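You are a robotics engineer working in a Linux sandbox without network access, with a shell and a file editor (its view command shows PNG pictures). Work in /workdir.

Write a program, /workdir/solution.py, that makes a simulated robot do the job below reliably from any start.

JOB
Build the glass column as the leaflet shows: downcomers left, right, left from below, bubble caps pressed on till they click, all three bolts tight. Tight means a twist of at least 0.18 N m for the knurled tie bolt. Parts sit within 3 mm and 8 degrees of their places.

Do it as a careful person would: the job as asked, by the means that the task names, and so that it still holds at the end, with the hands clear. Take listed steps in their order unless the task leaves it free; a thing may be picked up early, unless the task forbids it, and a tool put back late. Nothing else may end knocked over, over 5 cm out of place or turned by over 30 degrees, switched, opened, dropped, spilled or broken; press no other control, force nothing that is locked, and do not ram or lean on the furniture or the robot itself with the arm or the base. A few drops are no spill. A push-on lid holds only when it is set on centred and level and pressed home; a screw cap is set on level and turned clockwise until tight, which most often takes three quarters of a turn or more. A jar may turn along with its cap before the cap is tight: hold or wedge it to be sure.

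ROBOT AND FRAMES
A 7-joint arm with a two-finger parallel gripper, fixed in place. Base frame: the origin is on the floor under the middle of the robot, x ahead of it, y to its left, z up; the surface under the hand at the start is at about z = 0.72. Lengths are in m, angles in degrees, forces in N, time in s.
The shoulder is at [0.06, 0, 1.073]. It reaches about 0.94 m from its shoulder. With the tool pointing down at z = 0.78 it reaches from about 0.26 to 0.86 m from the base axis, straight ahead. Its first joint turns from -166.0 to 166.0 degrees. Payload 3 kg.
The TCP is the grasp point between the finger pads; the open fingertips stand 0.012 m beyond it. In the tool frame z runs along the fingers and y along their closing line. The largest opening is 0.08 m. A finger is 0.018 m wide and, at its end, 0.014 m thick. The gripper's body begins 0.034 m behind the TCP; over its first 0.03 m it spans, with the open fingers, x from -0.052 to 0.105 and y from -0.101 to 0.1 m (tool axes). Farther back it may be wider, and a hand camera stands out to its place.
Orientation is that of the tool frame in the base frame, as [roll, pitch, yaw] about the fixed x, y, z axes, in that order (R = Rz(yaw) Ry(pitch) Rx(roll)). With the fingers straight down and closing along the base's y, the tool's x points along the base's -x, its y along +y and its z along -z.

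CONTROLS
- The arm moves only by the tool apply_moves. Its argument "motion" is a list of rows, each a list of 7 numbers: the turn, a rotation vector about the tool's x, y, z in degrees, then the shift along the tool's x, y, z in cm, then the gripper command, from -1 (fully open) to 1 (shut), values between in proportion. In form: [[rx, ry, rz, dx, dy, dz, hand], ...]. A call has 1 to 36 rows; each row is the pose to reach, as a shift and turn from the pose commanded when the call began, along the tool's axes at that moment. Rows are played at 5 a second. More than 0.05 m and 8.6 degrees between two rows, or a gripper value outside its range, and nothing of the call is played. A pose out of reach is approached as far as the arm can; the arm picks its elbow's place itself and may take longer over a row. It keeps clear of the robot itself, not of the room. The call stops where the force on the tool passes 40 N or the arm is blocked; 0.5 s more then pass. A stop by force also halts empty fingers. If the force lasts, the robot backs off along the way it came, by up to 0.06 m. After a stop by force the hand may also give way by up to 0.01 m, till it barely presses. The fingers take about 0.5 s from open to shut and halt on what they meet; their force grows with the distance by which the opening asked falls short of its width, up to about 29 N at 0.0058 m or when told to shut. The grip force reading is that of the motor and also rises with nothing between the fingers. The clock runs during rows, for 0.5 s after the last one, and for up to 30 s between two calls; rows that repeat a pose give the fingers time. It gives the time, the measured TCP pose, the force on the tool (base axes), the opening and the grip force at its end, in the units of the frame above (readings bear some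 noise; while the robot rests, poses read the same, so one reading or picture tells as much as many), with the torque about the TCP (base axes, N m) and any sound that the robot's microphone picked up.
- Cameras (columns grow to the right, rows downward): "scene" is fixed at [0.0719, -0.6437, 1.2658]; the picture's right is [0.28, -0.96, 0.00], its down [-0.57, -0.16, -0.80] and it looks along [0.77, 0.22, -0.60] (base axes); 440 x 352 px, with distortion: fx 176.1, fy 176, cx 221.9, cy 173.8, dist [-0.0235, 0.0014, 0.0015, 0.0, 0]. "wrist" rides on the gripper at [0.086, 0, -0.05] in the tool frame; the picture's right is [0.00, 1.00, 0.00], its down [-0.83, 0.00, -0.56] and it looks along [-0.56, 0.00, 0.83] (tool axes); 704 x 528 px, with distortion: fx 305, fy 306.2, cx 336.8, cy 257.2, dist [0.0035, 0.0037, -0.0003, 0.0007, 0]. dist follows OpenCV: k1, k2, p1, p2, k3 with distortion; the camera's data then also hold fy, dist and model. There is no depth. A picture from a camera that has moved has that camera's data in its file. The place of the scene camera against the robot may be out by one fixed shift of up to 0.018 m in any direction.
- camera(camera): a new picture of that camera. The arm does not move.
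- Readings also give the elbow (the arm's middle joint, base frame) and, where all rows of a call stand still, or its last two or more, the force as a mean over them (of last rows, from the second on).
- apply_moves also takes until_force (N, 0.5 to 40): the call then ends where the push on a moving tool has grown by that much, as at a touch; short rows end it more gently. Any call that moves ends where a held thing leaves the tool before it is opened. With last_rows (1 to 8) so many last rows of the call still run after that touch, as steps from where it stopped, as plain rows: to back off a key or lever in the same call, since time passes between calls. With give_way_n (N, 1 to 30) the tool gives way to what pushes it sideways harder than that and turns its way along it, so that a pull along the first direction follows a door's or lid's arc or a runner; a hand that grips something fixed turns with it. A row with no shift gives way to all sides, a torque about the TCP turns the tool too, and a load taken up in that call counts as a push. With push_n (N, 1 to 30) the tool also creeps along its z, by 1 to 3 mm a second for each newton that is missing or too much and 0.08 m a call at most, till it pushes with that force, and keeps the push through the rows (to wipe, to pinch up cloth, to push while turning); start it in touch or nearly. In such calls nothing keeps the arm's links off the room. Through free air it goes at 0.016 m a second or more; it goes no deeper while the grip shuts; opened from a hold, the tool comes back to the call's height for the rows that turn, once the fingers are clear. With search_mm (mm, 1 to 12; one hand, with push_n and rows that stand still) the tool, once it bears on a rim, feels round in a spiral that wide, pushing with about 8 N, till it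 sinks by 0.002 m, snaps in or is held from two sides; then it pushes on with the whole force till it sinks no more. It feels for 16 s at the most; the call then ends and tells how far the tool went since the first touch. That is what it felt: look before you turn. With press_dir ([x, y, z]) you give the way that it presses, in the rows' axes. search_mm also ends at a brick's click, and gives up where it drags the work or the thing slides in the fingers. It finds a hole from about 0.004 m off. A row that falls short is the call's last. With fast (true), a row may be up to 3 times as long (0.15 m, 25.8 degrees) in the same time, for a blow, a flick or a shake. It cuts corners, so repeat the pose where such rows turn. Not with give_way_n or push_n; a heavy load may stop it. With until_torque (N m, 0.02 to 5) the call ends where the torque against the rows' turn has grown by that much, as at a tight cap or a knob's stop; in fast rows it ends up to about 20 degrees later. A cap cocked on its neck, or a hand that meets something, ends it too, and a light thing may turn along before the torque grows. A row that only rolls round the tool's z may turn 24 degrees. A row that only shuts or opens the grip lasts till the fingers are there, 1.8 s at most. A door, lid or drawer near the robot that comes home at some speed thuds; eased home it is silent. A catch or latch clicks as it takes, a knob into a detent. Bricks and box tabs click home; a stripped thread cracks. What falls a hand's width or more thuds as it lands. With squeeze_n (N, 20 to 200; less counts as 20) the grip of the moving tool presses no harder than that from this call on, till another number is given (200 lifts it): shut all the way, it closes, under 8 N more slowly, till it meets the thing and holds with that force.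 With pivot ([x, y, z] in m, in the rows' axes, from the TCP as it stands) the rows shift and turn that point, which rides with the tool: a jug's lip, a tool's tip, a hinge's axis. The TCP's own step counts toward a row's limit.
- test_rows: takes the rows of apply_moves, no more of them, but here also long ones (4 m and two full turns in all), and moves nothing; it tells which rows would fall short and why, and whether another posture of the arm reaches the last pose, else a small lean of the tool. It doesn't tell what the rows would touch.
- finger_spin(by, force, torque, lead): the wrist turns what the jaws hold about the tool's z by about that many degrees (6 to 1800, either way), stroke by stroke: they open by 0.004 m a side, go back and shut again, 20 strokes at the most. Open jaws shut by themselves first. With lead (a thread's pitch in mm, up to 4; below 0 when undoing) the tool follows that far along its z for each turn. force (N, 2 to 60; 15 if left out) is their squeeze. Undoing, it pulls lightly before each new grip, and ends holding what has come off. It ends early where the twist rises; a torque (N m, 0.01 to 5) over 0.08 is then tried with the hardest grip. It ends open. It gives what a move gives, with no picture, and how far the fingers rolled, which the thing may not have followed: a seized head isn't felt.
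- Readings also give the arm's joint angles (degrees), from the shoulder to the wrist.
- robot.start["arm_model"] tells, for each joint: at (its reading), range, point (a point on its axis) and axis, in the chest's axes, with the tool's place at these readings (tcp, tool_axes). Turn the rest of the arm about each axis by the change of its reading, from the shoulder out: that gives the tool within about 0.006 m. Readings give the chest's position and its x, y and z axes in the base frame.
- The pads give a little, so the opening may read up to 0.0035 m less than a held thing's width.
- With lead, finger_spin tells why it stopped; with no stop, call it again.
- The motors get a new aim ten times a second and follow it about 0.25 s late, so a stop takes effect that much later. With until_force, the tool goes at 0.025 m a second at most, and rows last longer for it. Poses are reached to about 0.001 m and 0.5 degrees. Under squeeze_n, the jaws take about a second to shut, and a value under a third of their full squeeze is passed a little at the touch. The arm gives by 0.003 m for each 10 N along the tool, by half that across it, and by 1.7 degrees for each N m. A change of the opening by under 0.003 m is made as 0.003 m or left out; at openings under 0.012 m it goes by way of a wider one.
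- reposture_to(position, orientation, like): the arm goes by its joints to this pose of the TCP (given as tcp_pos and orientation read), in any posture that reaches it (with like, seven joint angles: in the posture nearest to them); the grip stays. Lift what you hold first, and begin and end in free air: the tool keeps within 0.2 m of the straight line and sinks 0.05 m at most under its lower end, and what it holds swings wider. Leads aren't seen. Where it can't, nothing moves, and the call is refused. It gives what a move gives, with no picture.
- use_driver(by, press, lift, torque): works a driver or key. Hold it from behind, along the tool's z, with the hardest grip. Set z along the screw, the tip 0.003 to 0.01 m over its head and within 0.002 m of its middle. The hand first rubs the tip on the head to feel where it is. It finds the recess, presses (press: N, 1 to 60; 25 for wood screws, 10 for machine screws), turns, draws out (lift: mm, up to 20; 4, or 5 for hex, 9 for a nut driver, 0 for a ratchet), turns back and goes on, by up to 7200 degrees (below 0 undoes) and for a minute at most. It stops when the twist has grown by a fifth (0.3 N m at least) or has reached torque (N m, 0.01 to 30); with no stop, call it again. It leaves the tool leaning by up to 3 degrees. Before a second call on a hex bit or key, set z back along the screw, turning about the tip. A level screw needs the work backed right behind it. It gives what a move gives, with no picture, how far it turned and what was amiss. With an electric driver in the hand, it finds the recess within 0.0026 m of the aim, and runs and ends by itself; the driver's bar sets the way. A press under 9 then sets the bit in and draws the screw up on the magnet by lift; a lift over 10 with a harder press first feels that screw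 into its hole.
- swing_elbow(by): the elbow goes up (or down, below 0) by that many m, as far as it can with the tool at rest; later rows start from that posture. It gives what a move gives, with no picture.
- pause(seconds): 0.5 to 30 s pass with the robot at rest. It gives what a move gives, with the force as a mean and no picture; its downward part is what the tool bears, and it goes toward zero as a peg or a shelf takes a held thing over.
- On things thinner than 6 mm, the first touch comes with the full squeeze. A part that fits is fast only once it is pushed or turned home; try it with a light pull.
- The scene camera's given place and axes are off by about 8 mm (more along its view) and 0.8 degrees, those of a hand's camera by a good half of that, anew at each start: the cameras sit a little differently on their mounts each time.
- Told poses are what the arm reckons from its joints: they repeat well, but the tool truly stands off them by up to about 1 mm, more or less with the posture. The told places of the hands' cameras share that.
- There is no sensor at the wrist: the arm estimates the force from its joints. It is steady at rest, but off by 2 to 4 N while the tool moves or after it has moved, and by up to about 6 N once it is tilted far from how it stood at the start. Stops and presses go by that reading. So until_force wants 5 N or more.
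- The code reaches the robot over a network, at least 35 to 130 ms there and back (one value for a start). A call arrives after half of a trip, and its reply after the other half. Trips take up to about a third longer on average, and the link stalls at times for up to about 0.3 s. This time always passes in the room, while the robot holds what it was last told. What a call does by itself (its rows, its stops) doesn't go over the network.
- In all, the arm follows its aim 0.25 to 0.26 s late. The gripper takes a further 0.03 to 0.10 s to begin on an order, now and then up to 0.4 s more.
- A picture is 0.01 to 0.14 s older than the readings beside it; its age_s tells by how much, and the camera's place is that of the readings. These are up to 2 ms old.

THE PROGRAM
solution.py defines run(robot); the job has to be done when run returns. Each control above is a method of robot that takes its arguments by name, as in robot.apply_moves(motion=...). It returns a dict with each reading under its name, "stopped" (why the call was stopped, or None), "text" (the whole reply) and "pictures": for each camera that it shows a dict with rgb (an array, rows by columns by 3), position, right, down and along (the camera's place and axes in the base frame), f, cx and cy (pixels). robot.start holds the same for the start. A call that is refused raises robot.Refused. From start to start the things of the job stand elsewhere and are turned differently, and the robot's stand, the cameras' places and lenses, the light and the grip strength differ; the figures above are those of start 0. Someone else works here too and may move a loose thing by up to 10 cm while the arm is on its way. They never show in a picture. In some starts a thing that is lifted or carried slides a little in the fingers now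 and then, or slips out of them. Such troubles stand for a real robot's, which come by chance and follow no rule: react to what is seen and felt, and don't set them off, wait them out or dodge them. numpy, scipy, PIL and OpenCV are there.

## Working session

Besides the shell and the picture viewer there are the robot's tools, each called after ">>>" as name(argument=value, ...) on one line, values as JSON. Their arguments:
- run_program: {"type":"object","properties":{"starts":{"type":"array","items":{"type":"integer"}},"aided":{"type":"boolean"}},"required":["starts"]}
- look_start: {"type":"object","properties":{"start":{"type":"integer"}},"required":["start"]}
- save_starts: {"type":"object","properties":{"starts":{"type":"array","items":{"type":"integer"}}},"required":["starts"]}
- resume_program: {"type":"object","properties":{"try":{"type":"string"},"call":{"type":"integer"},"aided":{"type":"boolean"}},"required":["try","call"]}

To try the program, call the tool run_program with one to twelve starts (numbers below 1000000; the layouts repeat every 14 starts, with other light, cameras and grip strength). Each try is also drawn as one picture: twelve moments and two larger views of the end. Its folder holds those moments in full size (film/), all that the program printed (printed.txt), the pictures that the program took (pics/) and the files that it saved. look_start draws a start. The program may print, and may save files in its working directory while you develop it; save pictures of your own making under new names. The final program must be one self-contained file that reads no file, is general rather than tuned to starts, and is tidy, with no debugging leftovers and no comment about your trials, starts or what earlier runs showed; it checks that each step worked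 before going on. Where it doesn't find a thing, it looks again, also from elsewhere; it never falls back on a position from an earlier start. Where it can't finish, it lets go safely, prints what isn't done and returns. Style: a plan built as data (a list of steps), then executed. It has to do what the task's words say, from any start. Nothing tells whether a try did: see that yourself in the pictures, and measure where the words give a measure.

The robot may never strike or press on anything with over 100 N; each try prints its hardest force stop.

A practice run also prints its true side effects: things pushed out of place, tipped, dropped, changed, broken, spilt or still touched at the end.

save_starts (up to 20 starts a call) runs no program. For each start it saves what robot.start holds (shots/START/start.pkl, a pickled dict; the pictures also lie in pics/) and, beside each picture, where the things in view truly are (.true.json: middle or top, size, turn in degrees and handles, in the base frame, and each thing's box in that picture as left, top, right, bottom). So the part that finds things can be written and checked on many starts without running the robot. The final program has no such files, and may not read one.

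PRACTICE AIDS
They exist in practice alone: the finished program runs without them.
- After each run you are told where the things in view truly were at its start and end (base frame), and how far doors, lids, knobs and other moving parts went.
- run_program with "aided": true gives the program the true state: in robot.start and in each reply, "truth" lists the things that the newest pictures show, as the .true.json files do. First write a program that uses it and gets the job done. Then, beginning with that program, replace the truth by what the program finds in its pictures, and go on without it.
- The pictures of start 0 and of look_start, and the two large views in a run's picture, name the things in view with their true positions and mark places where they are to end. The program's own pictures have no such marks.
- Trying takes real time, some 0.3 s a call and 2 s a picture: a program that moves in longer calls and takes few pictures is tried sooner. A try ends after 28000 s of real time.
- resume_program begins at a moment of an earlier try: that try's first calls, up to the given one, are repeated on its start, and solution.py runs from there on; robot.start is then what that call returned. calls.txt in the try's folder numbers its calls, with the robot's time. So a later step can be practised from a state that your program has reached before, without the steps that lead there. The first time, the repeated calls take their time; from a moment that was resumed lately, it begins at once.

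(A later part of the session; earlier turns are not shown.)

>>> run_program(starts=[5301,5302,5303,5304,5305,5306,5307,5308,5309,5310], aided=false)

```text
start 5301: the program ran to its end; ended at 1264 s after 774 calls; force stops 0; side effects: none; picture: runs/049_start5301/film.png
truly, at the start (base frame, m): sight glass middle [0.872, -0.262, 0.746], turned 35.0 degrees; bubble plate middle [0.672, -0.417, 0.75], turned 45.0 degrees; sight glass middle [0.739, -0.343, 0.749], turned -135.0 degrees; bubble plate middle [0.608, -0.354, 0.75], turned -135.0 degrees; sight glass middle [0.752, -0.161, 0.749], turned -76.0 degrees; bubble plate middle [0.544, -0.29, 0.75], turned 45.0 degrees; sight glass middle [0.668, -0.272, 0.749], turned -135.0 degrees; three-lobed head flange middle [0.221, -0.695, 0.757], turned -135.0 degrees; dial thermometer middle [0.576, -0.576, 0.751], turned 156.0 degrees; bubble cap middle [0.364, -0.562, 0.741], turned -135.0 degrees; bubble cap middle [0.325, -0.601, 0.741], turned -135.0 degrees; bubble cap middle [0.286, -0.64, 0.741], turned -135.0 degrees; knurled tie bolt middle [0.438, -0.651, 0.821], turned -135.0 degrees; knurled tie bolt middle [0.378, -0.711, 0.821], turned -135.0 degrees; knurled tie bolt middle [0.318, -0.771, 0.821], turned -135.0 degrees
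truly, at the end (base frame, m): sight glass middle [0.459, -0.447, 0.806], turned -153.0 degrees; three-lobed head flange middle [0.469, -0.455, 0.91], turned -135.0 degrees; dial thermometer middle [0.46, -0.446, 0.927], turned -132.0 degrees; knurled tie bolt middle [0.496, -0.483, 0.828], turned -168.0 degrees; knurled tie bolt middle [0.473, -0.396, 0.828], turned -77.0 degrees; knurled tie bolt middle [0.409, -0.459, 0.828], turned -104.0 degrees; column foot middle [0.463, -0.449, 0.744], turned -135.0 degrees; column kit board middle [0.481, -0.467, 0.748], turned -135.0 degrees
find the foot
  out of reach, approached as far as the arm can
find the foot
find the parts
fit glass 1
fit plate 1
fit downcomer 1
fit cap 1
fit glass 2
  the glass is no longer where it was
fit glass 2
fit plate 2
fit downcomer 2
fit cap 2
fit glass 3
fit plate 3
fit downcomer 3
fit cap 3
fit glass 4
fit flange
fit bolt 1
fit bolt 2
fit bolt 3
screw bolt 1 in
screw bolt 2 in
screw bolt 3 in
tighten the bolts
fit the thermometer
the column is built

start 5302: the program ran to its end; ended at 1143 s after 732 calls; force stops 0; side effects: none; picture: runs/049_start5302/film.png
truly, at the start (base frame, m): sight glass middle [0.789, 0.501, 0.749], turned -177.0 degrees; bubble plate middle [0.77, 0.28, 0.75], turned 90.0 degrees; brass downcomer middle [0.595, -0.04, 0.75], turned -90.0 degrees; sight glass middle [0.765, 0.38, 0.749], turned -90.0 degrees; bubble plate middle [0.68, 0.28, 0.75], turned -90.0 degrees; brass downcomer middle [0.595, -0.095, 0.75], turned -90.0 degrees; sight glass middle [0.619, 0.471, 0.749], turned -109.0 degrees; bubble plate middle [0.59, 0.28, 0.75], turned 90.0 degrees; brass downcomer middle [0.595, -0.15, 0.75], turned -90.0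 degrees; sight glass middle [0.647, 0.361, 0.749], turned -105.0 degrees; three-lobed head flange middle [0.648, -0.235, 0.757], turned -90.0 degrees; dial thermometer middle [0.806, 0.164, 0.751], turned -47.0 degrees; bubble cap middle [0.747, -0.007, 0.741], turned -103.0 degrees; bubble cap middle [0.655, -0.095, 0.741], turned -90.0 degrees; bubble cap middle [0.655, -0.15, 0.741], turned -90.0 degrees; knurled tie bolt middle [0.77, -0.05, 0.821], turned -90.0 degrees
truly, at the end (base frame, m): sight glass middle [0.64, 0.11, 0.88], turned 63.0 degrees; bubble plate middle [0.64, 0.11, 0.866], turned 89.0 degrees; sight glass middle [0.64, 0.11, 0.806], turned -46.0 degrees; bubble plate middle [0.641, 0.11, 0.792], turned 90.0 degrees; sight glass middle [0.64, 0.11, 0.843], turned -139.0 degrees; bubble plate middle [0.64, 0.11, 0.829], turned -91.0 degrees; sight glass middle [0.64, 0.11, 0.769], turned -120.0 degrees; three-lobed head flange middle [0.653, 0.111, 0.91], turned -90.0 degrees; dial thermometer middle [0.641, 0.11, 0.927], turned -87.0 degrees; knurled tie bolt middle [0.692, 0.11, 0.828], turned -133.0 degrees; knurled tie bolt middle [0.614, 0.155, 0.828], turned -58.0 degrees; knurled tie bolt middle [0.614, 0.065, 0.828], turned -99.0 degrees; column foot middle [0.645, 0.11, 0.744], turned -90.0 degrees; column kit board middle [0.67, 0.11, 0.748], turned -90.0 degrees
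find the foot
find the parts
fit glass 1
fit plate 1
fit downcomer 1
fit cap 1
fit glass 2
fit plate 2
fit downcomer 2
fit cap 2
fit glass 3
fit plate 3
fit downcomer 3
fit cap 3
fit glass 4
fit flange
fit bolt 1
fit bolt 2
fit bolt 3
screw bolt 1 in
screw bolt 2 in
screw bolt 3 in
tighten the bolts
fit the thermometer
the column is built

start 5303: the program ran to its end; ended at 1282 s after 804 calls; force stops 0; side effects: none; picture: runs/049_start5303/film.png
truly, at the start (base frame, m): sight glass middle [0.782, 0.511, 0.749], turned -42.0 degrees; bubble plate middle [0.77, 0.28, 0.75], turned 90.0 degrees; brass downcomer middle [0.595, -0.04, 0.75], turned -90.0 degrees; sight glass middle [0.796, 0.367, 0.749], turned -172.0 degrees; bubble plate middle [0.68, 0.28, 0.75], turned -90.0 degrees; brass downcomer middle [0.595, -0.095, 0.75], turned -90.0 degrees; sight glass middle [0.658, 0.526, 0.749], turned 176.0 degrees; bubble plate middle [0.59, 0.28, 0.75], turned 90.0 degrees; brass downcomer middle [0.595, -0.15, 0.75], turned -90.0 degrees; sight glass middle [0.684, 0.364, 0.749], turned 11.0 degrees; three-lobed head flange middle [0.648, -0.235, 0.757], turned -90.0 degrees; dial thermometer middle [0.5, -0.062, 0.736], turned 95.0 degrees; bubble cap middle [0.637, -0.015, 0.741], turned -13.0 degrees; bubble cap middle [0.655, -0.095, 0.741], turned -90.0 degrees; bubble cap middle [0.655, -0.15, 0.741], turned -90.0 degrees; knurled tie bolt middle [0.77, -0.05, 0.821], turned -90.0 degrees
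truly, at the end (base frame, m): sight glass middle [0.64, 0.111, 0.88], turned -156.0 degrees; bubble plate middle [0.639, 0.111, 0.866], turned 88.0 degrees; sight glass middle [0.64, 0.11, 0.806], turned -127.0 degrees; bubble plate middle [0.64, 0.11, 0.792], turned 90.0 degrees; sight glass middle [0.64, 0.111, 0.843], turned -155.0 degrees; bubble plate middle [0.64, 0.11, 0.829], turned -90.0 degrees; sight glass middle [0.64, 0.11, 0.769], turned -5.0 degrees; three-lobed head flange middle [0.653, 0.11, 0.91], turned -90.0 degrees; dial thermometer middle [0.64, 0.11, 0.927], turned -87.0 degrees; knurled tie bolt middle [0.691, 0.11, 0.828], turned -131.0 degrees; knurled tie bolt middle [0.614, 0.155, 0.828], turned -50.0 degrees; knurled tie bolt middle [0.613, 0.065, 0.828], turned -82.0 degrees; column foot middle [0.644, 0.11, 0.744], turned -90.0 degrees; column kit board middle [0.67, 0.11, 0.748], turned -90.0 degrees
find the foot
find the parts
fit glass 1
fit plate 1
fit downcomer 1
fit cap 1
fit glass 2
fit plate 2
fit downcomer 2
fit cap 2
fit glass 3
fit plate 3
  stopped in row 3: the held thing left the tool
fit plate 3
fit downcomer 3
fit cap 3
fit glass 4
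fit flange
fit bolt 1
fit bolt 2
fit bolt 3
screw bolt 1 in
screw bolt 2 in
screw bolt 3 in
tighten the bolts
fit the thermometer
  the thermometer does not sit as it should
fit the thermometer
the column is built

start 5304: the program ran to its end; ended at 1160 s after 747 calls; force stops 0; side effects: none; picture: runs/049_start5304/film.png
truly, at the start (base frame, m): sight glass middle [0.765, 0.475, 0.749], turned -90.0 degrees; bubble plate middle [0.77, 0.28, 0.75], turned 90.0 degrees; brass downcomer middle [0.595, -0.04, 0.75], turned -90.0 degrees; sight glass middle [0.765, 0.38, 0.749], turned -90.0 degrees; bubble plate middle [0.68, 0.28, 0.75], turned -90.0 degrees; brass downcomer middle [0.595, -0.095, 0.75], turned -90.0 degrees; sight glass middle [0.68, 0.458, 0.749], turned -1.0 degrees; bubble plate middle [0.59, 0.28, 0.75], turned 90.0 degrees; brass downcomer middle [0.595, -0.15, 0.75], turned -90.0 degrees; sight glass middle [0.665, 0.38, 0.749], turned -90.0 degrees; three-lobed head flange middle [0.648, -0.235, 0.757], turned -90.0 degrees; dial thermometer middle [0.528, -0.127, 0.751], turned -59.0 degrees; bubble cap middle [0.623, -0.006, 0.741], turned 30.0 degrees; bubble cap middle [0.655, -0.095, 0.741], turned -90.0 degrees; bubble cap middle [0.672, -0.149, 0.741], turned -35.0 degrees; knurled tie bolt middle [0.77, -0.05, 0.821], turned -90.0 degrees
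truly, at the end (base frame, m): sight glass middle [0.639, 0.11, 0.88], turned -47.0 degrees; bubble plate middle [0.64, 0.109, 0.866], turned 89.0 degrees; sight glass middle [0.639, 0.109, 0.806], turned -75.0 degrees; bubble plate middle [0.64, 0.109, 0.792], turned 89.0 degrees; sight glass middle [0.64, 0.109, 0.843], turned -63.0 degrees; bubble plate middle [0.64, 0.109, 0.829], turned -91.0 degrees; sight glass middle [0.64, 0.11, 0.769], turned -106.0 degrees; three-lobed head flange middle [0.652, 0.11, 0.91], turned -90.0 degrees; dial thermometer middle [0.639, 0.109, 0.927], turned -87.0 degrees; knurled tie bolt middle [0.692, 0.11, 0.828], turned -109.0 degrees; knurled tie bolt middle [0.613, 0.155, 0.828], turned -45.0 degrees; knurled tie bolt middle [0.614, 0.065, 0.828], turned -91.0 degrees; column foot middle [0.645, 0.11, 0.744], turned -90.0 degrees; column kit board middle [0.67, 0.11, 0.748], turned -90.0 degrees
find the foot
find the parts
fit glass 1
fit plate 1
fit downcomer 1
fit cap 1
fit glass 2
fit plate 2
fit downcomer 2
fit cap 2
fit glass 3
fit plate 3
fit downcomer 3
fit cap 3
fit glass 4
fit flange
fit bolt 1
fit bolt 2
fit bolt 3
screw bolt 1 in
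screw bolt 2 in
screw bolt 3 in
tighten the bolts
fit the thermometer
the column is built

start 5305: the program ran to its end; ended at 1249 s after 778 calls; force stops 0; side effects: none; picture: runs/049_start5305/film.png
truly, at the start (base frame, m): sight glass middle [0.912, -0.17, 0.749], turned -135.0 degrees; bubble plate middle [0.778, -0.311, 0.75], turned 45.0 degrees; brass downcomer middle [0.428, -0.414, 0.75], turned -135.0 degrees; sight glass middle [0.845, -0.237, 0.749], turned -135.0 degrees; bubble plate middle [0.714, -0.247, 0.75], turned -135.0 degrees; brass downcomer middle [0.389, -0.453, 0.75], turned -135.0 degrees; sight glass middle [0.821, -0.052, 0.749], turned -100.0 degrees; bubble plate middle [0.651, -0.184, 0.75], turned 45.0 degrees; brass downcomer middle [0.35, -0.491, 0.75], turned -135.0 degrees; sight glass middle [0.758, -0.144, 0.749], turned 100.0 degrees; three-lobed head flange middle [0.327, -0.589, 0.757], turned -135.0 degrees; dial thermometer middle [0.6, -0.511, 0.751], turned 44.0 degrees; bubble cap middle [0.471, -0.44, 0.741], turned 33.0 degrees; bubble cap middle [0.431, -0.495, 0.741], turned -135.0 degrees; bubble cap middle [0.392, -0.534, 0.741], turned -135.0 degrees; knurled tie bolt middle [0.545, -0.544, 0.821], turned -135.0 degrees
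truly, at the end (base frame, m): sight glass middle [0.566, -0.339, 0.88], turned 104.0 degrees; bubble plate middle [0.566, -0.34, 0.866], turned 44.0 degrees; sight glass middle [0.566, -0.34, 0.806], turned -105.0 degrees; bubble plate middle [0.566, -0.34, 0.792], turned 45.0 degrees; sight glass middle [0.566, -0.34, 0.843], turned -177.0 degrees; bubble plate middle [0.566, -0.341, 0.829], turned -136.0 degrees; sight glass middle [0.566, -0.34, 0.769], turned 85.0 degrees; three-lobed head flange middle [0.575, -0.348, 0.91], turned -135.0 degrees; dial thermometer middle [0.566, -0.339, 0.927], turned -131.0 degrees; knurled tie bolt middle [0.602, -0.376, 0.828], turned 178.0 degrees; knurled tie bolt middle [0.579, -0.289, 0.828], turned -94.0 degrees; knurled tie bolt middle [0.515, -0.353, 0.828], turned -122.0 degrees; column foot middle [0.569, -0.343, 0.744], turned -135.0 degrees; column kit board middle [0.587, -0.361, 0.748], turned -135.0 degrees
find the foot
find the parts
fit glass 1
fit plate 1
fit downcomer 1
fit cap 1
fit glass 2
fit plate 2
fit downcomer 2
fit cap 2
fit glass 3
fit plate 3
fit downcomer 3
fit cap 3
fit glass 4
fit flange
fit bolt 1
fit bolt 2
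fit bolt 3
screw bolt 1 in
screw bolt 2 in
screw bolt 3 in
tighten the bolts
fit the thermometer
the column is built

start 5306: the program ran to its end; ended at 1203 s after 773 calls; force stops 0; side effects: none; picture: runs/049_start5306/film.png
truly, at the start (base frame, m): sight glass middle [0.933, -0.145, 0.749], turned -14.0 degrees; bubble plate middle [0.778, -0.311, 0.75], turned 45.0 degrees; brass downcomer middle [0.444, -0.414, 0.748], turned -86.0 degrees; sight glass middle [0.845, -0.237, 0.749], turned -135.0 degrees; bubble plate middle [0.714, -0.247, 0.75], turned -135.0 degrees; brass downcomer middle [0.389, -0.453, 0.75], turned -135.0 degrees; sight glass middle [0.841, -0.054, 0.749], turned -159.0 degrees; bubble plate middle [0.651, -0.184, 0.75], turned 45.0 degrees; brass downcomer middle [0.35, -0.491, 0.75], turned -135.0 degrees; sight glass middle [0.765, -0.115, 0.749], turned -105.0 degrees; three-lobed head flange middle [0.327, -0.589, 0.757], turned -135.0 degrees; dial thermometer middle [0.348, -0.358, 0.736], turned 160.0 degrees; bubble cap middle [0.51, -0.47, 0.741], turned -129.0 degrees; bubble cap middle [0.431, -0.495, 0.741], turned -135.0 degrees; bubble cap middle [0.413, -0.611, 0.741], turned 65.0 degrees; knurled tie bolt middle [0.545, -0.544, 0.821], turned -135.0 degrees
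truly, at the end (base frame, m): sight glass middle [0.565, -0.339, 0.769], turned -150.0 degrees; bubble plate middle [0.565, -0.339, 0.792], turned 46.0 degrees; sight glass middle [0.565, -0.34, 0.843], turned 141.0 degrees; bubble plate middle [0.565, -0.34, 0.829], turned -135.0 degrees; sight glass middle [0.565, -0.34, 0.806], turned -135.0 degrees; three-lobed head flange middle [0.575, -0.349, 0.91], turned -136.0 degrees; dial thermometer middle [0.566, -0.339, 0.927], turned -131.0 degrees; knurled tie bolt middle [0.602, -0.376, 0.828], turned -178.0 degrees; knurled tie bolt middle [0.579, -0.289, 0.828], turned -102.0 degrees; knurled tie bolt middle [0.515, -0.353, 0.828], turned -125.0 degrees; column foot middle [0.569, -0.343, 0.744], turned -135.0 degrees; column kit board middle [0.587, -0.361, 0.748], turned -135.0 degrees; column leaflet middle [0.952, -0.382, 0.853], turned -136.0 degrees
find the foot
find the parts
fit glass 1
fit plate 1
fit downcomer 1
fit cap 1
fit glass 2
fit plate 2
fit downcomer 2
fit cap 2
fit glass 3
fit plate 3
fit downcomer 3
fit cap 3
fit glass 4
fit flange
fit bolt 1
fit bolt 2
fit bolt 3
screw bolt 1 in
screw bolt 2 in
screw bolt 3 in
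tighten the bolts
fit the thermometer
  the thermometer does not sit as it should
fit the thermometer
the column is built

start 5307: the program ran to its end; ended at 1245 s after 775 calls; force stops 0; side effects: none; picture: runs/049_start5307/film.png
truly, at the start (base frame, m): sight glass middle [0.769, 0.495, 0.749], turned 77.0 degrees; bubble plate middle [0.77, 0.28, 0.75], turned 90.0 degrees; brass downcomer middle [0.595, -0.04, 0.75], turned -90.0 degrees; sight glass middle [0.765, 0.38, 0.749], turned -90.0 degrees; bubble plate middle [0.68, 0.28, 0.75], turned -90.0 degrees; brass downcomer middle [0.595, -0.095, 0.75], turned -90.0 degrees; sight glass middle [0.654, 0.527, 0.749], turned 134.0 degrees; bubble plate middle [0.59, 0.28, 0.75], turned 90.0 degrees; brass downcomer middle [0.595, -0.15, 0.75], turned -90.0 degrees; sight glass middle [0.64, 0.424, 0.749], turned -154.0 degrees; three-lobed head flange middle [0.648, -0.235, 0.757], turned -90.0 degrees; dial thermometer middle [0.812, 0.043, 0.751], turned -88.0 degrees; bubble cap middle [0.749, -0.011, 0.741], turned -17.0 degrees; bubble cap middle [0.64, -0.094, 0.741], turned -168.0 degrees; bubble cap middle [0.738, -0.177, 0.741], turned -37.0 degrees; knurled tie bolt middle [0.77, -0.05, 0.821], turned -90.0 degrees
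truly, at the end (base frame, m): sight glass middle [0.64, 0.11, 0.842], turned 120.0 degrees; sight glass middle [0.64, 0.11, 0.769], turned -106.0 degrees; bubble plate middle [0.641, 0.11, 0.792], turned 90.0 degrees; sight glass middle [0.64, 0.111, 0.879], turned 147.0 degrees; bubble plate middle [0.64, 0.111, 0.829], turned -91.0 degrees; sight glass middle [0.64, 0.111, 0.806], turned -169.0 degrees; three-lobed head flange middle [0.653, 0.111, 0.909], turned -90.0 degrees; dial thermometer middle [0.64, 0.111, 0.926], turned -88.0 degrees; knurled tie bolt middle [0.692, 0.11, 0.828], turned 163.0 degrees; knurled tie bolt middle [0.614, 0.155, 0.828], turned 180.0 degrees; knurled tie bolt middle [0.614, 0.065, 0.828], turned 145.0 degrees; column foot middle [0.645, 0.11, 0.744], turned -90.0 degrees; column kit board middle [0.67, 0.11, 0.748], turned -90.0 degrees
find the foot
find the parts
fit glass 1
fit plate 1
fit downcomer 1
fit cap 1
fit glass 2
fit plate 2
fit downcomer 2
fit cap 2
  the cap is no longer where it was
fit cap 2
fit glass 3
fit plate 3
fit downcomer 3
fit cap 3
fit glass 4
fit flange
fit bolt 1
fit bolt 2
fit bolt 3
screw bolt 1 in
screw bolt 2 in
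screw bolt 3 in
tighten the bolts
fit the thermometer
the column is built

start 5308: the program ran to its end; ended at 950 s after 685 calls; force stops 0; side effects: none; picture: runs/049_start5308/film.png
truly, at the start (base frame, m): sight glass middle [0.904, -0.207, 0.749], turned -37.0 degrees; bubble plate middle [0.742, -0.346, 0.75], turned 45.0 degrees; sight glass middle [0.825, -0.284, 0.749], turned -114.0 degrees; bubble plate middle [0.679, -0.283, 0.75], turned -135.0 degrees; brass downcomer middle [0.354, -0.488, 0.75], turned -135.0 degrees; sight glass middle [0.785, -0.092, 0.749], turned -75.0 degrees; bubble plate middle [0.615, -0.219, 0.75], turned 45.0 degrees; brass downcomer middle [0.315, -0.527, 0.75], turned -135.0 degrees; sight glass middle [0.739, -0.202, 0.749], turned -135.0 degrees; three-lobed head flange middle [0.292, -0.624, 0.757], turned -135.0 degrees; dial thermometer middle [0.676, -0.158, 0.751], turned -51.0 degrees; bubble cap middle [0.435, -0.491, 0.741], turned -135.0 degrees; bubble cap middle [0.396, -0.53, 0.741], turned -135.0 degrees; bubble cap middle [0.357, -0.569, 0.741], turned -135.0 degrees; knurled tie bolt middle [0.509, -0.58, 0.821], turned -135.0 degrees; knurled tie bolt middle [0.449, -0.64, 0.821], turned -135.0 degrees
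truly, at the end (base frame, m): sight glass middle [0.529, -0.375, 0.88], turned -156.0 degrees; sight glass middle [0.531, -0.375, 0.806], turned -68.0 degrees; bubble plate middle [0.53, -0.374, 0.792], turned 45.0 degrees; sight glass middle [0.53, -0.375, 0.843], turned -120.0 degrees; bubble plate middle [0.53, -0.375, 0.829], turned -134.0 degrees; sight glass middle [0.53, -0.375, 0.769], turned -149.0 degrees; three-lobed head flange middle [0.539, -0.384, 0.91], turned -135.0 degrees; dial thermometer middle [0.676, -0.158, 0.751], turned -51.0 degrees; knurled tie bolt middle [0.567, -0.411, 0.834], turned -150.0 degrees; knurled tie bolt middle [0.544, -0.324, 0.834], turned -62.0 degrees; knurled tie bolt middle [0.469, -0.411, 0.753], turned -175.0 degrees; column foot middle [0.534, -0.378, 0.744], turned -135.0 degrees; column kit board middle [0.552, -0.396, 0.748], turned -135.0 degrees; column leaflet middle [0.944, -0.392, 0.853], turned -135.0 degrees
find the foot
  out of reach, approached as far as the arm can
find the foot
find the parts
fit glass 1
fit plate 1
fit downcomer 1
fit cap 1
fit glass 2
fit plate 2
  stopped in row 4: the held thing left the tool
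fit plate 2
fit downcomer 2
fit cap 2
fit glass 3
fit plate 3
fit downcomer 3
fit cap 3
fit glass 4
fit flange
fit bolt 1
fit bolt 2
fit bolt 3
  stopped in row 12: the held thing left the tool
fit bolt 3
  no bolt is to be seen
fit bolt 3
  no bolt is to be seen
fit bolt 3
  no bolt is to be seen
fit bolt 3
  no bolt is to be seen
fit bolt 3
  no bolt is to be seen
not done: fit bolt 3, screw bolt 1 in, screw bolt 2 in, screw bolt 3 in, tighten the bolts, fit the thermometer

start 5309: the program ran to its end; ended at 1167 s after 743 calls; force stops 0; side effects: none; picture: runs/049_start5309/film.png
truly, at the start (base frame, m): sight glass middle [0.79, 0.495, 0.749], turned 127.0 degrees; bubble plate middle [0.77, 0.28, 0.75], turned 90.0 degrees; brass downcomer middle [0.595, -0.04, 0.75], turned -90.0 degrees; sight glass middle [0.765, 0.38, 0.749], turned -90.0 degrees; bubble plate middle [0.68, 0.28, 0.75], turned -90.0 degrees; brass downcomer middle [0.599, -0.081, 0.75], turned 13.0 degrees; sight glass middle [0.674, 0.518, 0.749], turned 71.0 degrees; bubble plate middle [0.59, 0.28, 0.75], turned 90.0 degrees; brass downcomer middle [0.595, -0.15, 0.75], turned -90.0 degrees; sight glass middle [0.624, 0.407, 0.749], turned 131.0 degrees; three-lobed head flange middle [0.648, -0.235, 0.757], turned -90.0 degrees; dial thermometer middle [0.709, -0.115, 0.751], turned -138.0 degrees; bubble cap middle [0.629, -0.033, 0.741], turned 24.0 degrees; bubble cap middle [0.655, -0.095, 0.741], turned -90.0 degrees; bubble cap middle [0.655, -0.15, 0.741], turned -90.0 degrees; knurled tie bolt middle [0.77, -0.05, 0.821], turned -90.0 degrees
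truly, at the end (base frame, m): sight glass middle [0.64, 0.11, 0.769], turned -106.0 degrees; bubble plate middle [0.64, 0.109, 0.792], turned 89.0 degrees; sight glass middle [0.639, 0.109, 0.843], turned 102.0 degrees; sight glass middle [0.64, 0.109, 0.806], turned 100.0 degrees; three-lobed head flange middle [0.652, 0.109, 0.91], turned -90.0 degrees; dial thermometer middle [0.64, 0.11, 0.927], turned -87.0 degrees; knurled tie bolt middle [0.692, 0.109, 0.828], turned -122.0 degrees; knurled tie bolt middle [0.614, 0.155, 0.828], turned -45.0 degrees; knurled tie bolt middle [0.613, 0.065, 0.828], turned -72.0 degrees; column foot middle [0.645, 0.11, 0.744], turned -90.0 degrees; column kit board middle [0.67, 0.11, 0.748], turned -90.0 degrees; column leaflet middle [0.945, 0.39, 0.853], turned -90.0 degrees
find the foot
find the parts
fit glass 1
fit plate 1
fit downcomer 1
fit cap 1
fit glass 2
fit plate 2
fit downcomer 2
fit cap 2
fit glass 3
fit plate 3
fit downcomer 3
fit cap 3
fit glass 4
fit flange
fit bolt 1
fit bolt 2
fit bolt 3
screw bolt 1 in
screw bolt 2 in
screw bolt 3 in
tighten the bolts
fit the thermometer
the column is built

start 5310: the program ran to its end; ended at 1210 s after 760 calls; force stops 0; side effects: none; picture: runs/049_start5310/film.png
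truly, at the start (base frame, m): sight glass middle [0.742, 0.518, 0.749], turned -44.0 degrees; bubble plate middle [0.77, 0.28, 0.75], turned 90.0 degrees; brass downcomer middle [0.613, 0.0, 0.748], turned 178.0 degrees; sight glass middle [0.765, 0.38, 0.749], turned -90.0 degrees; bubble plate middle [0.68, 0.28, 0.75], turned -90.0 degrees; brass downcomer middle [0.595, -0.095, 0.75], turned -90.0 degrees; sight glass middle [0.639, 0.478, 0.749], turned 125.0 degrees; bubble plate middle [0.59, 0.28, 0.75], turned 90.0 degrees; brass downcomer middle [0.595, -0.15, 0.75], turned -90.0 degrees; sight glass middle [0.685, 0.384, 0.749], turned 83.0 degrees; three-lobed head flange middle [0.648, -0.235, 0.757], turned -90.0 degrees; dial thermometer middle [0.53, 0.029, 0.751], turned 16.0 degrees; bubble cap middle [0.707, -0.011, 0.741], turned -80.0 degrees; bubble cap middle [0.655, -0.095, 0.741], turned -90.0 degrees; bubble cap middle [0.655, -0.15, 0.741], turned -90.0 degrees; knurled tie bolt middle [0.77, -0.05, 0.821], turned -90.0 degrees
truly, at the end (base frame, m): sight glass middle [0.639, 0.111, 0.88], turned -150.0 degrees; sight glass middle [0.639, 0.111, 0.806], turned -75.0 degrees; bubble plate middle [0.639, 0.111, 0.829], turned -91.0 degrees; sight glass middle [0.639, 0.11, 0.843], turned 124.0 degrees; bubble plate middle [0.639, 0.111, 0.792], turned 90.0 degrees; sight glass middle [0.64, 0.111, 0.769], turned 68.0 degrees; three-lobed head flange middle [0.652, 0.11, 0.91], turned -91.0 degrees; dial thermometer middle [0.639, 0.11, 0.927], turned -86.0 degrees; knurled tie bolt middle [0.691, 0.109, 0.828], turned -120.0 degrees; knurled tie bolt middle [0.614, 0.155, 0.828], turned -43.0 degrees; knurled tie bolt middle [0.613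, 0.065, 0.828], turned -87.0 degrees; column foot middle [0.644, 0.11, 0.744], turned -91.0 degrees; column kit board middle [0.67, 0.11, 0.748], turned -90.0 degrees
find the foot
find the parts
fit glass 1
fit plate 1
fit downcomer 1
fit cap 1
fit glass 2
fit plate 2
fit downcomer 2
fit cap 2
fit glass 3
fit plate 3
fit downcomer 3
fit cap 3
fit glass 4
fit flange
fit bolt 1
fit bolt 2
fit bolt 3
screw bolt 1 in
screw bolt 2 in
screw bolt 3 in
tighten the bolts
fit the thermometer
the column is built
```

View /workdir/runs/049_start5308/film.png

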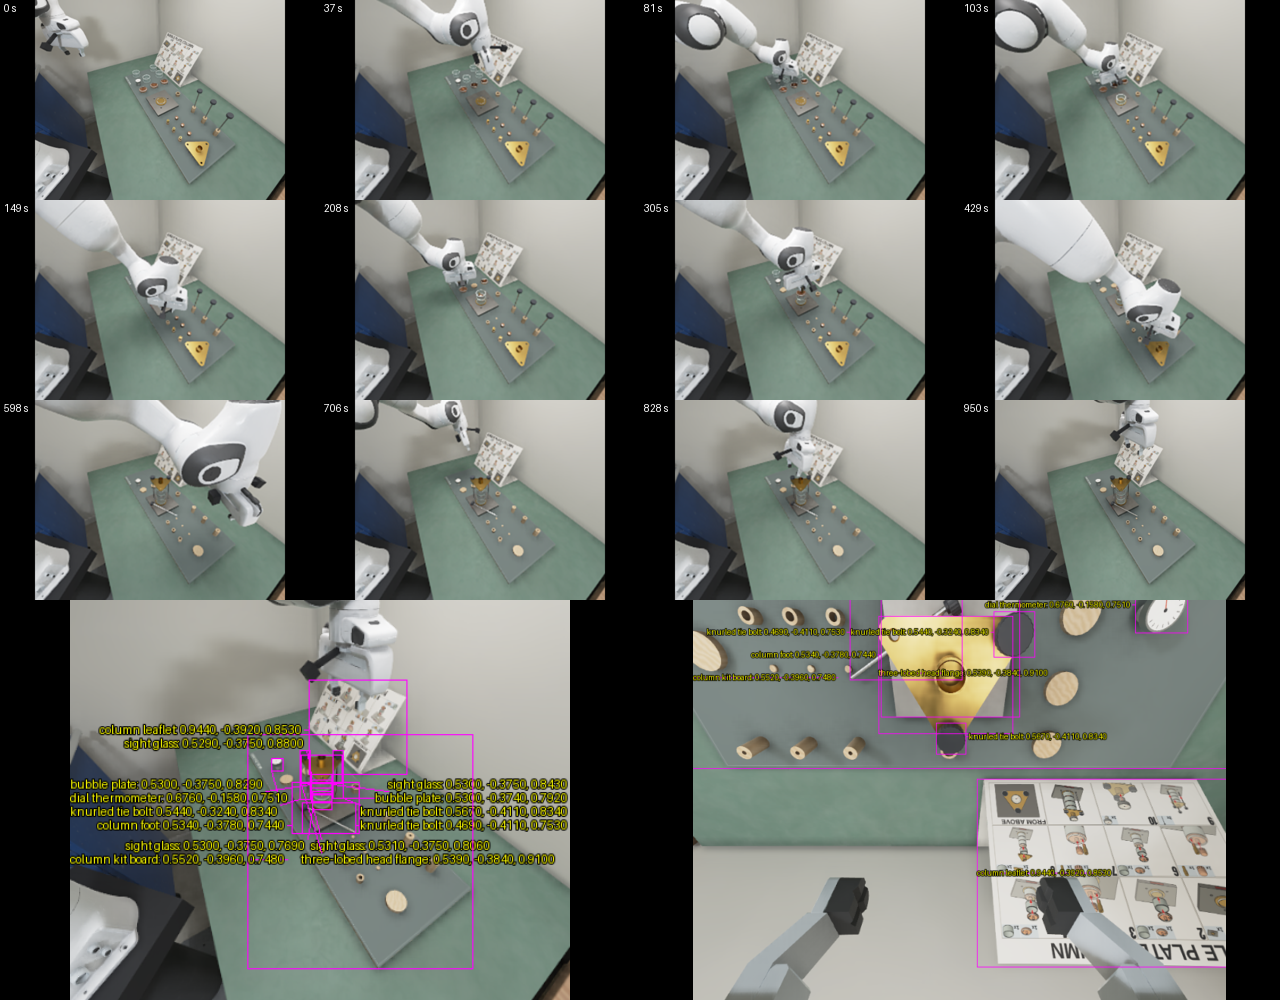

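```bash
cd /workdir; sed -n 140,330p solution.py
```

```text
    @cached_property
    def skin(self):
        """Points (m) on its outside."""
        rims = [circle(outer, int(8 + 2 * outer)) + UP * z for _, outer, low, high in self.drums
                for z in np.linspace(low, high, 2 + int((high - low) / 12))]
        return np.vstack(rims + [np.linspace(start, end, 30) for start, end, _ in self.lines]) * MM


@dataclass(eq=False)
class Thing(Placed):
    """A shape somewhere, and the share of its edges that the pictures bore out."""
    shape: Shape
    at: np.ndarray
    axes: np.ndarray = field(default_factory=lambda: np.eye(3))
    score: float = 0.0

    @property
    def skin(self):
        return self.at + self.shape.skin @ self.axes.T

    @property
    def top(self):
        return self.point(z=self.shape.height)

    @property
    def middle(self):
        return self.point(z=self.shape.height / 2)

    @property
    def tilt(self):
        return angle_between(self.axes[:, 2], UP)

    @property
    def fallen(self):
        return self.tilt > 40

    @property
    def yaw(self):
        return bearing(self.axes[:, 0])

    @property
    def handle(self):
        return self.point(z=self.shape.grip[1] * MM)

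    @property
    def flipped(self):
        return self.turned(rot(180 * self.axes[:, 0]), self.handle if self.shape is THERMOMETER else self.middle)

    def pointed(self, axis):
        """The thing swung about its handle until it points along an axis."""
        return self.turned(turn_onto(self.axes[:, 2], axis), self.handle)

    def settled(self, doubt):
        """The thing upright, if its tilt is less than doubt, or flat on its side if it nearly is; otherwise None."""
        if self.tilt < doubt:
            return self.pointed(UP)
        return self.pointed(level(self.axes[:, 2])) if abs(self.tilt - 90) < 5 + doubt else None


TABLE = 0.72
BOARD = np.array([(-0.12, -0.42, -0.012), (0.18, 0.42, 0.0)])  # corners, from the middle of the foot
STEEL = [(-70, -85, 16), (80, -85, 16), (80, 85, 16), (-70, 85, 16)]
LOBES = circle(52, 3)
DOWNCOMER_OFFSET = 18

FOOT = Shape(
    "foot", drums=[(0, 35, 16, 20), (24.7, 26.6, 20, 25)], face=(0, 35, 20, WARM), period=360,
    rings=[(35, 20, WARM), (35, 16, WARM)],
    lines=[(STEEL[k - 1], STEEL[k], ANY) for k in range(4)])
GLASS = Shape(
    "glass", drums=[(27, 30, 0, 34)], face=(26, 31, 34, LIGHT), grip=(60, 19, 45), clear=True,
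    rings=[(29.7, 33.8, LIGHT), (27.1, 33.8, DARK), (29.8, 1.1, LIGHT), (26.9, 1.1, DARK)])
PLATE = Shape(
    "plate", face=(0, 30, 8, WARM), grip=(12, 19.5, 25), period=360, evident=0.3,
    drums=[(24.9, 26.6, 0, 11), (24.7, 25.5, 11, 13), (24, 29.8, 5, 8), (0, 25, 5, 6), (0, 6, 6, 20.5), (0, 4.3, 20.5, 22)],
    rings=[(29.9, 8, WARM), (29.8, 5, WARM), (26.6, 8, COOL), (25, 8, WARM), (24.7, 13, WARM), (4.3, 22, DARK),
           (5.3, 8, ANY, DOWNCOMER_OFFSET, 0), (4.1, 6, COOL, DOWNCOMER_OFFSET, 0)])
DOWNCOMER = Shape(
    "downcomer", drums=[(0, 4, 0, 16), (0, 6, 16, 32)], face=(0, 6, 28, WARM), grip=(12, 28, 45),
    upright=3, tilts=(90, 18), evident=0.65,
    rings=[(6, 32, ANY), (2.8, 32, DARK), (3.6, 0.4, WARM)], sides=[(6, 17, 31, WARM), (4, 2, 15, WARM)])
CAP = Shape(
    "cap", drums=[(6.1, 9.8, 0, 15), (0, 9, 15, 16.6), (0, 5, 16.6, 18)], face=(0, 10, 16, WARM), grip=(20, 12, 45),
    upright=12, tilts=(90, 18, 150), evident=0.42,
    rings=[(9.2, 16.6, WARM), (9.7, 0, WARM), (6.1, 0.6, DARK)], sides=[(9.9, 1, 15, WARM)])
FLANGE = Shape(
    "flange", drums=[(24.9, 26.6, 0, 5), (0, 37, 5, 10), (10.5, 13.5, 10, 34.5), (11.2, 12.3, 34.5, 36)],
    face=(0, 45, 10, WARM), grip=(27, 24, 30), period=120, evident=0.65,
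    rings=[(11.1, 36, ANY)] + [(4.5, 10, ANY, x, y) for x, y, _ in LOBES], sides=[(13.4, 11, 34, ANY)],
    lines=[tuple(lobe + 12 * toward(120 * k - 60) + UP * 10 for lobe in LOBES[[k - 1, k]]) + (ANY,) for k in range(3)])
BOLT = Shape(
    "bolt", drums=[(0, 3, 0, 166), (0, 12.7, 166, 178)], face=(0, 13, 176, DARK), grip=(26, 173, 45),
    upright=0.7, tilts=(),
    rings=[(12.8, 177.7, DARK), (12.7, 166.5, DARK)], sides=[(12.9, 167, 177, DARK), (2.7, 4, 160, ANY)])
THERMOMETER = Shape(
    "thermometer", drums=[(0, 10, 0, 19), (0, 13, 19, 25), (0, 20.8, 25, 38)],
    face=(0, 17, 38, LIGHT), flank=(0, 8, 22, LIGHT), grip=(42, 30.5, 45), period=360, tilts=(65, 18, 90, 180),
    rings=[(19, 38, LIGHT), (20.8, 37.5, ANY), (20.8, 25.3, ANY), (9, 0.3, LIGHT)],
    sides=[(20.9, 26, 37, ANY), (10, 2, 18, LIGHT)],
    lines=[((3, -0.7, 38), (13, -0.7, 38), DARK), ((13, 0.7, 38), (3, 0.7, 38), DARK)])

HOLDERS = {  # for each part: the drum of its holders, and their places on the board (m from the middle of the foot)
    PLATE: ((0, 16, 0, 12), [(-0.05, 0.17), (0.04, 0.17), (0.13, 0.17)]),
    FLANGE: ((0, 16, 0, 12), [(-0.005, -0.345)]),
    DOWNCOMER: ((4.5, 9, 0, 18), [(-0.045, -0.15), (-0.045, -0.205), (-0.045, -0.26)]),
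    CAP: ((0, 5, 0, 6), [(0.015, -0.15), (0.015, -0.205), (0.015, -0.26)]),
    BOLT: ((3.5, 9, 0, 45), [(0.13, -0.16), (0.13, -0.245), (0.13, -0.33)]),
    THERMOMETER: ((10.5, 15, 0, 22), [(0.13, 0.0)])}


class Board:
    """The board that the kit comes on, placed by the foot as it first stands."""

    def __init__(self, foot):
        self.frame = foot
        self.holders_of = {part: [Thing(Shape("holder", [drum]), foot.point(x, y)) for x, y in places]
                           for part, (drum, places) in HOLDERS.items()}
        self.holders = sum(self.holders_of.values(), [])
        self.leaflet = np.array([foot.point(0.2 + 0.18 * up, y, 0.27 * up - 0.012)
                                 for up in np.linspace(0, 1, 16) for y in np.linspace(0.08, 0.49, 20)])

    def ground(self, points):
        """The height of the board or the table under each point."""
        local = self.frame.local(points)[..., :2]
        return self.frame.at[2] + BOARD[0, 2] * ((local < BOARD[0, :2]) | (local > BOARD[1, :2])).any(-1)

    def lift(self, thing):
        """How far a thing is above the ground."""
        return float((thing.skin[:, 2] - self.ground(thing.skin)).min())

    def grid(self, step, beyond):
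        x, y = np.meshgrid(*(np.arange(low - beyond, high + beyond, step) for low, high in BOARD.T[:2]))
        return self.frame.at + np.stack([x, y, 0 * x], -1) @ self.frame.axes.T


# ---------------------------------------------------------------- pictures

def finger_boxes(opening):
    """The fingers as boxes (low corner, high corner) in the tool frame."""
    half = opening / 2
    steps = [(0.009, half, half + 0.0155, -0.007, 0.012),
             (0.010, half + 0.007, half + 0.021, -0.018, -0.007),
             (0.011, half + 0.008, half + 0.027, -0.034, -0.018)]
    return ([[(-x, y0, z0), (x, y1, z1)] for x, y0, y1, z0, z1 in steps]
            + [[(-x, -y1, z0), (x, -y0, z1)] for x, y0, y1, z0, z1 in steps])


def corners(boxes):
    pick = np.array([[i, j, k] for i in (0, 1) for j in (0, 1) for k in (0, 1)])
    return np.array(boxes)[:, pick, np.arange(3)]


class View:
    """A picture of the wrist camera, whose mount is a shift (mm) and a turn (degrees) off its place (lens) on the tool."""

    def __init__(self, picture, lens, mount, pose, opening):
        self.picture, self.pose, self.opening = picture, pose, opening
        self.rgb = cv2.GaussianBlur(np.asarray(picture["rgb"], np.float32), (0, 0), 0.7)
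        left, _, right = np.linalg.svd(np.array([picture["right"], picture["down"], picture["along"]]).T)
        self.told = pose.point(*lens), left @ right
        self.mount(mount)
        self.mask_hand()

    def mount(self, mount):
        self.eye = self.told[0] + self.told[1] @ mount[:3] * MM
        self.axes = self.told[1] @ rot(mount[3:])

    def mask_hand(self):
        self.free = np.zeros(self.rgb.shape[:2], np.uint8)
        self.free[5:-5, 5:-5] = 1
        for box in corners(finger_boxes(self.opening) + [[(-0.02, -0.1, -0.05), (0.02, 0.1, -0.034)]]):
            outline = cv2.convexHull(self.project(self.pose.at + box @ self.pose.axes.T).astype(np.int32))
            cv2.fillConvexPoly(self.free, outline, 0)
            cv2.polylines(self.free, [outline], True, 0, 5)

    def project(self, points):
        """Pixel coordinates of base-frame points; what is behind the lens falls outside the picture."""
        picture, local = self.picture, (points - self.eye) @ self.axes
        depth = np.maximum(local[..., 2], 1e-6)
        x, y = np.clip(local[..., 0] / depth, -4, 4), np.clip(local[..., 1] / depth, -4, 4)
        k1, k2, p1, p2, k3 = picture.get("dist", (0, 0, 0, 0, 0))
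        r = x * x + y * y
        gain = 1 + r * (k1 + r * (k2 + r * k3))
        column = picture["f"] * (x * gain + 2 * p1 * x * y + p2 * (r + 2 * x * x)) + picture["cx"]
        row = picture.get("fy", picture["f"]) * (y * gain + p1 * (r + 2 * y * y) + 2 * p2 * x * y) + picture["cy"]
        return np.stack([column, row], -1) - 0.5

    @staticmethod
    def read(image, pixels, method=cv2.INTER_LINEAR):
        flat = pixels.reshape(-1, 2).astype(np.float32)
        padded = np.resize(flat, (len(flat) // 1024 + 1, 1024, 2))
```

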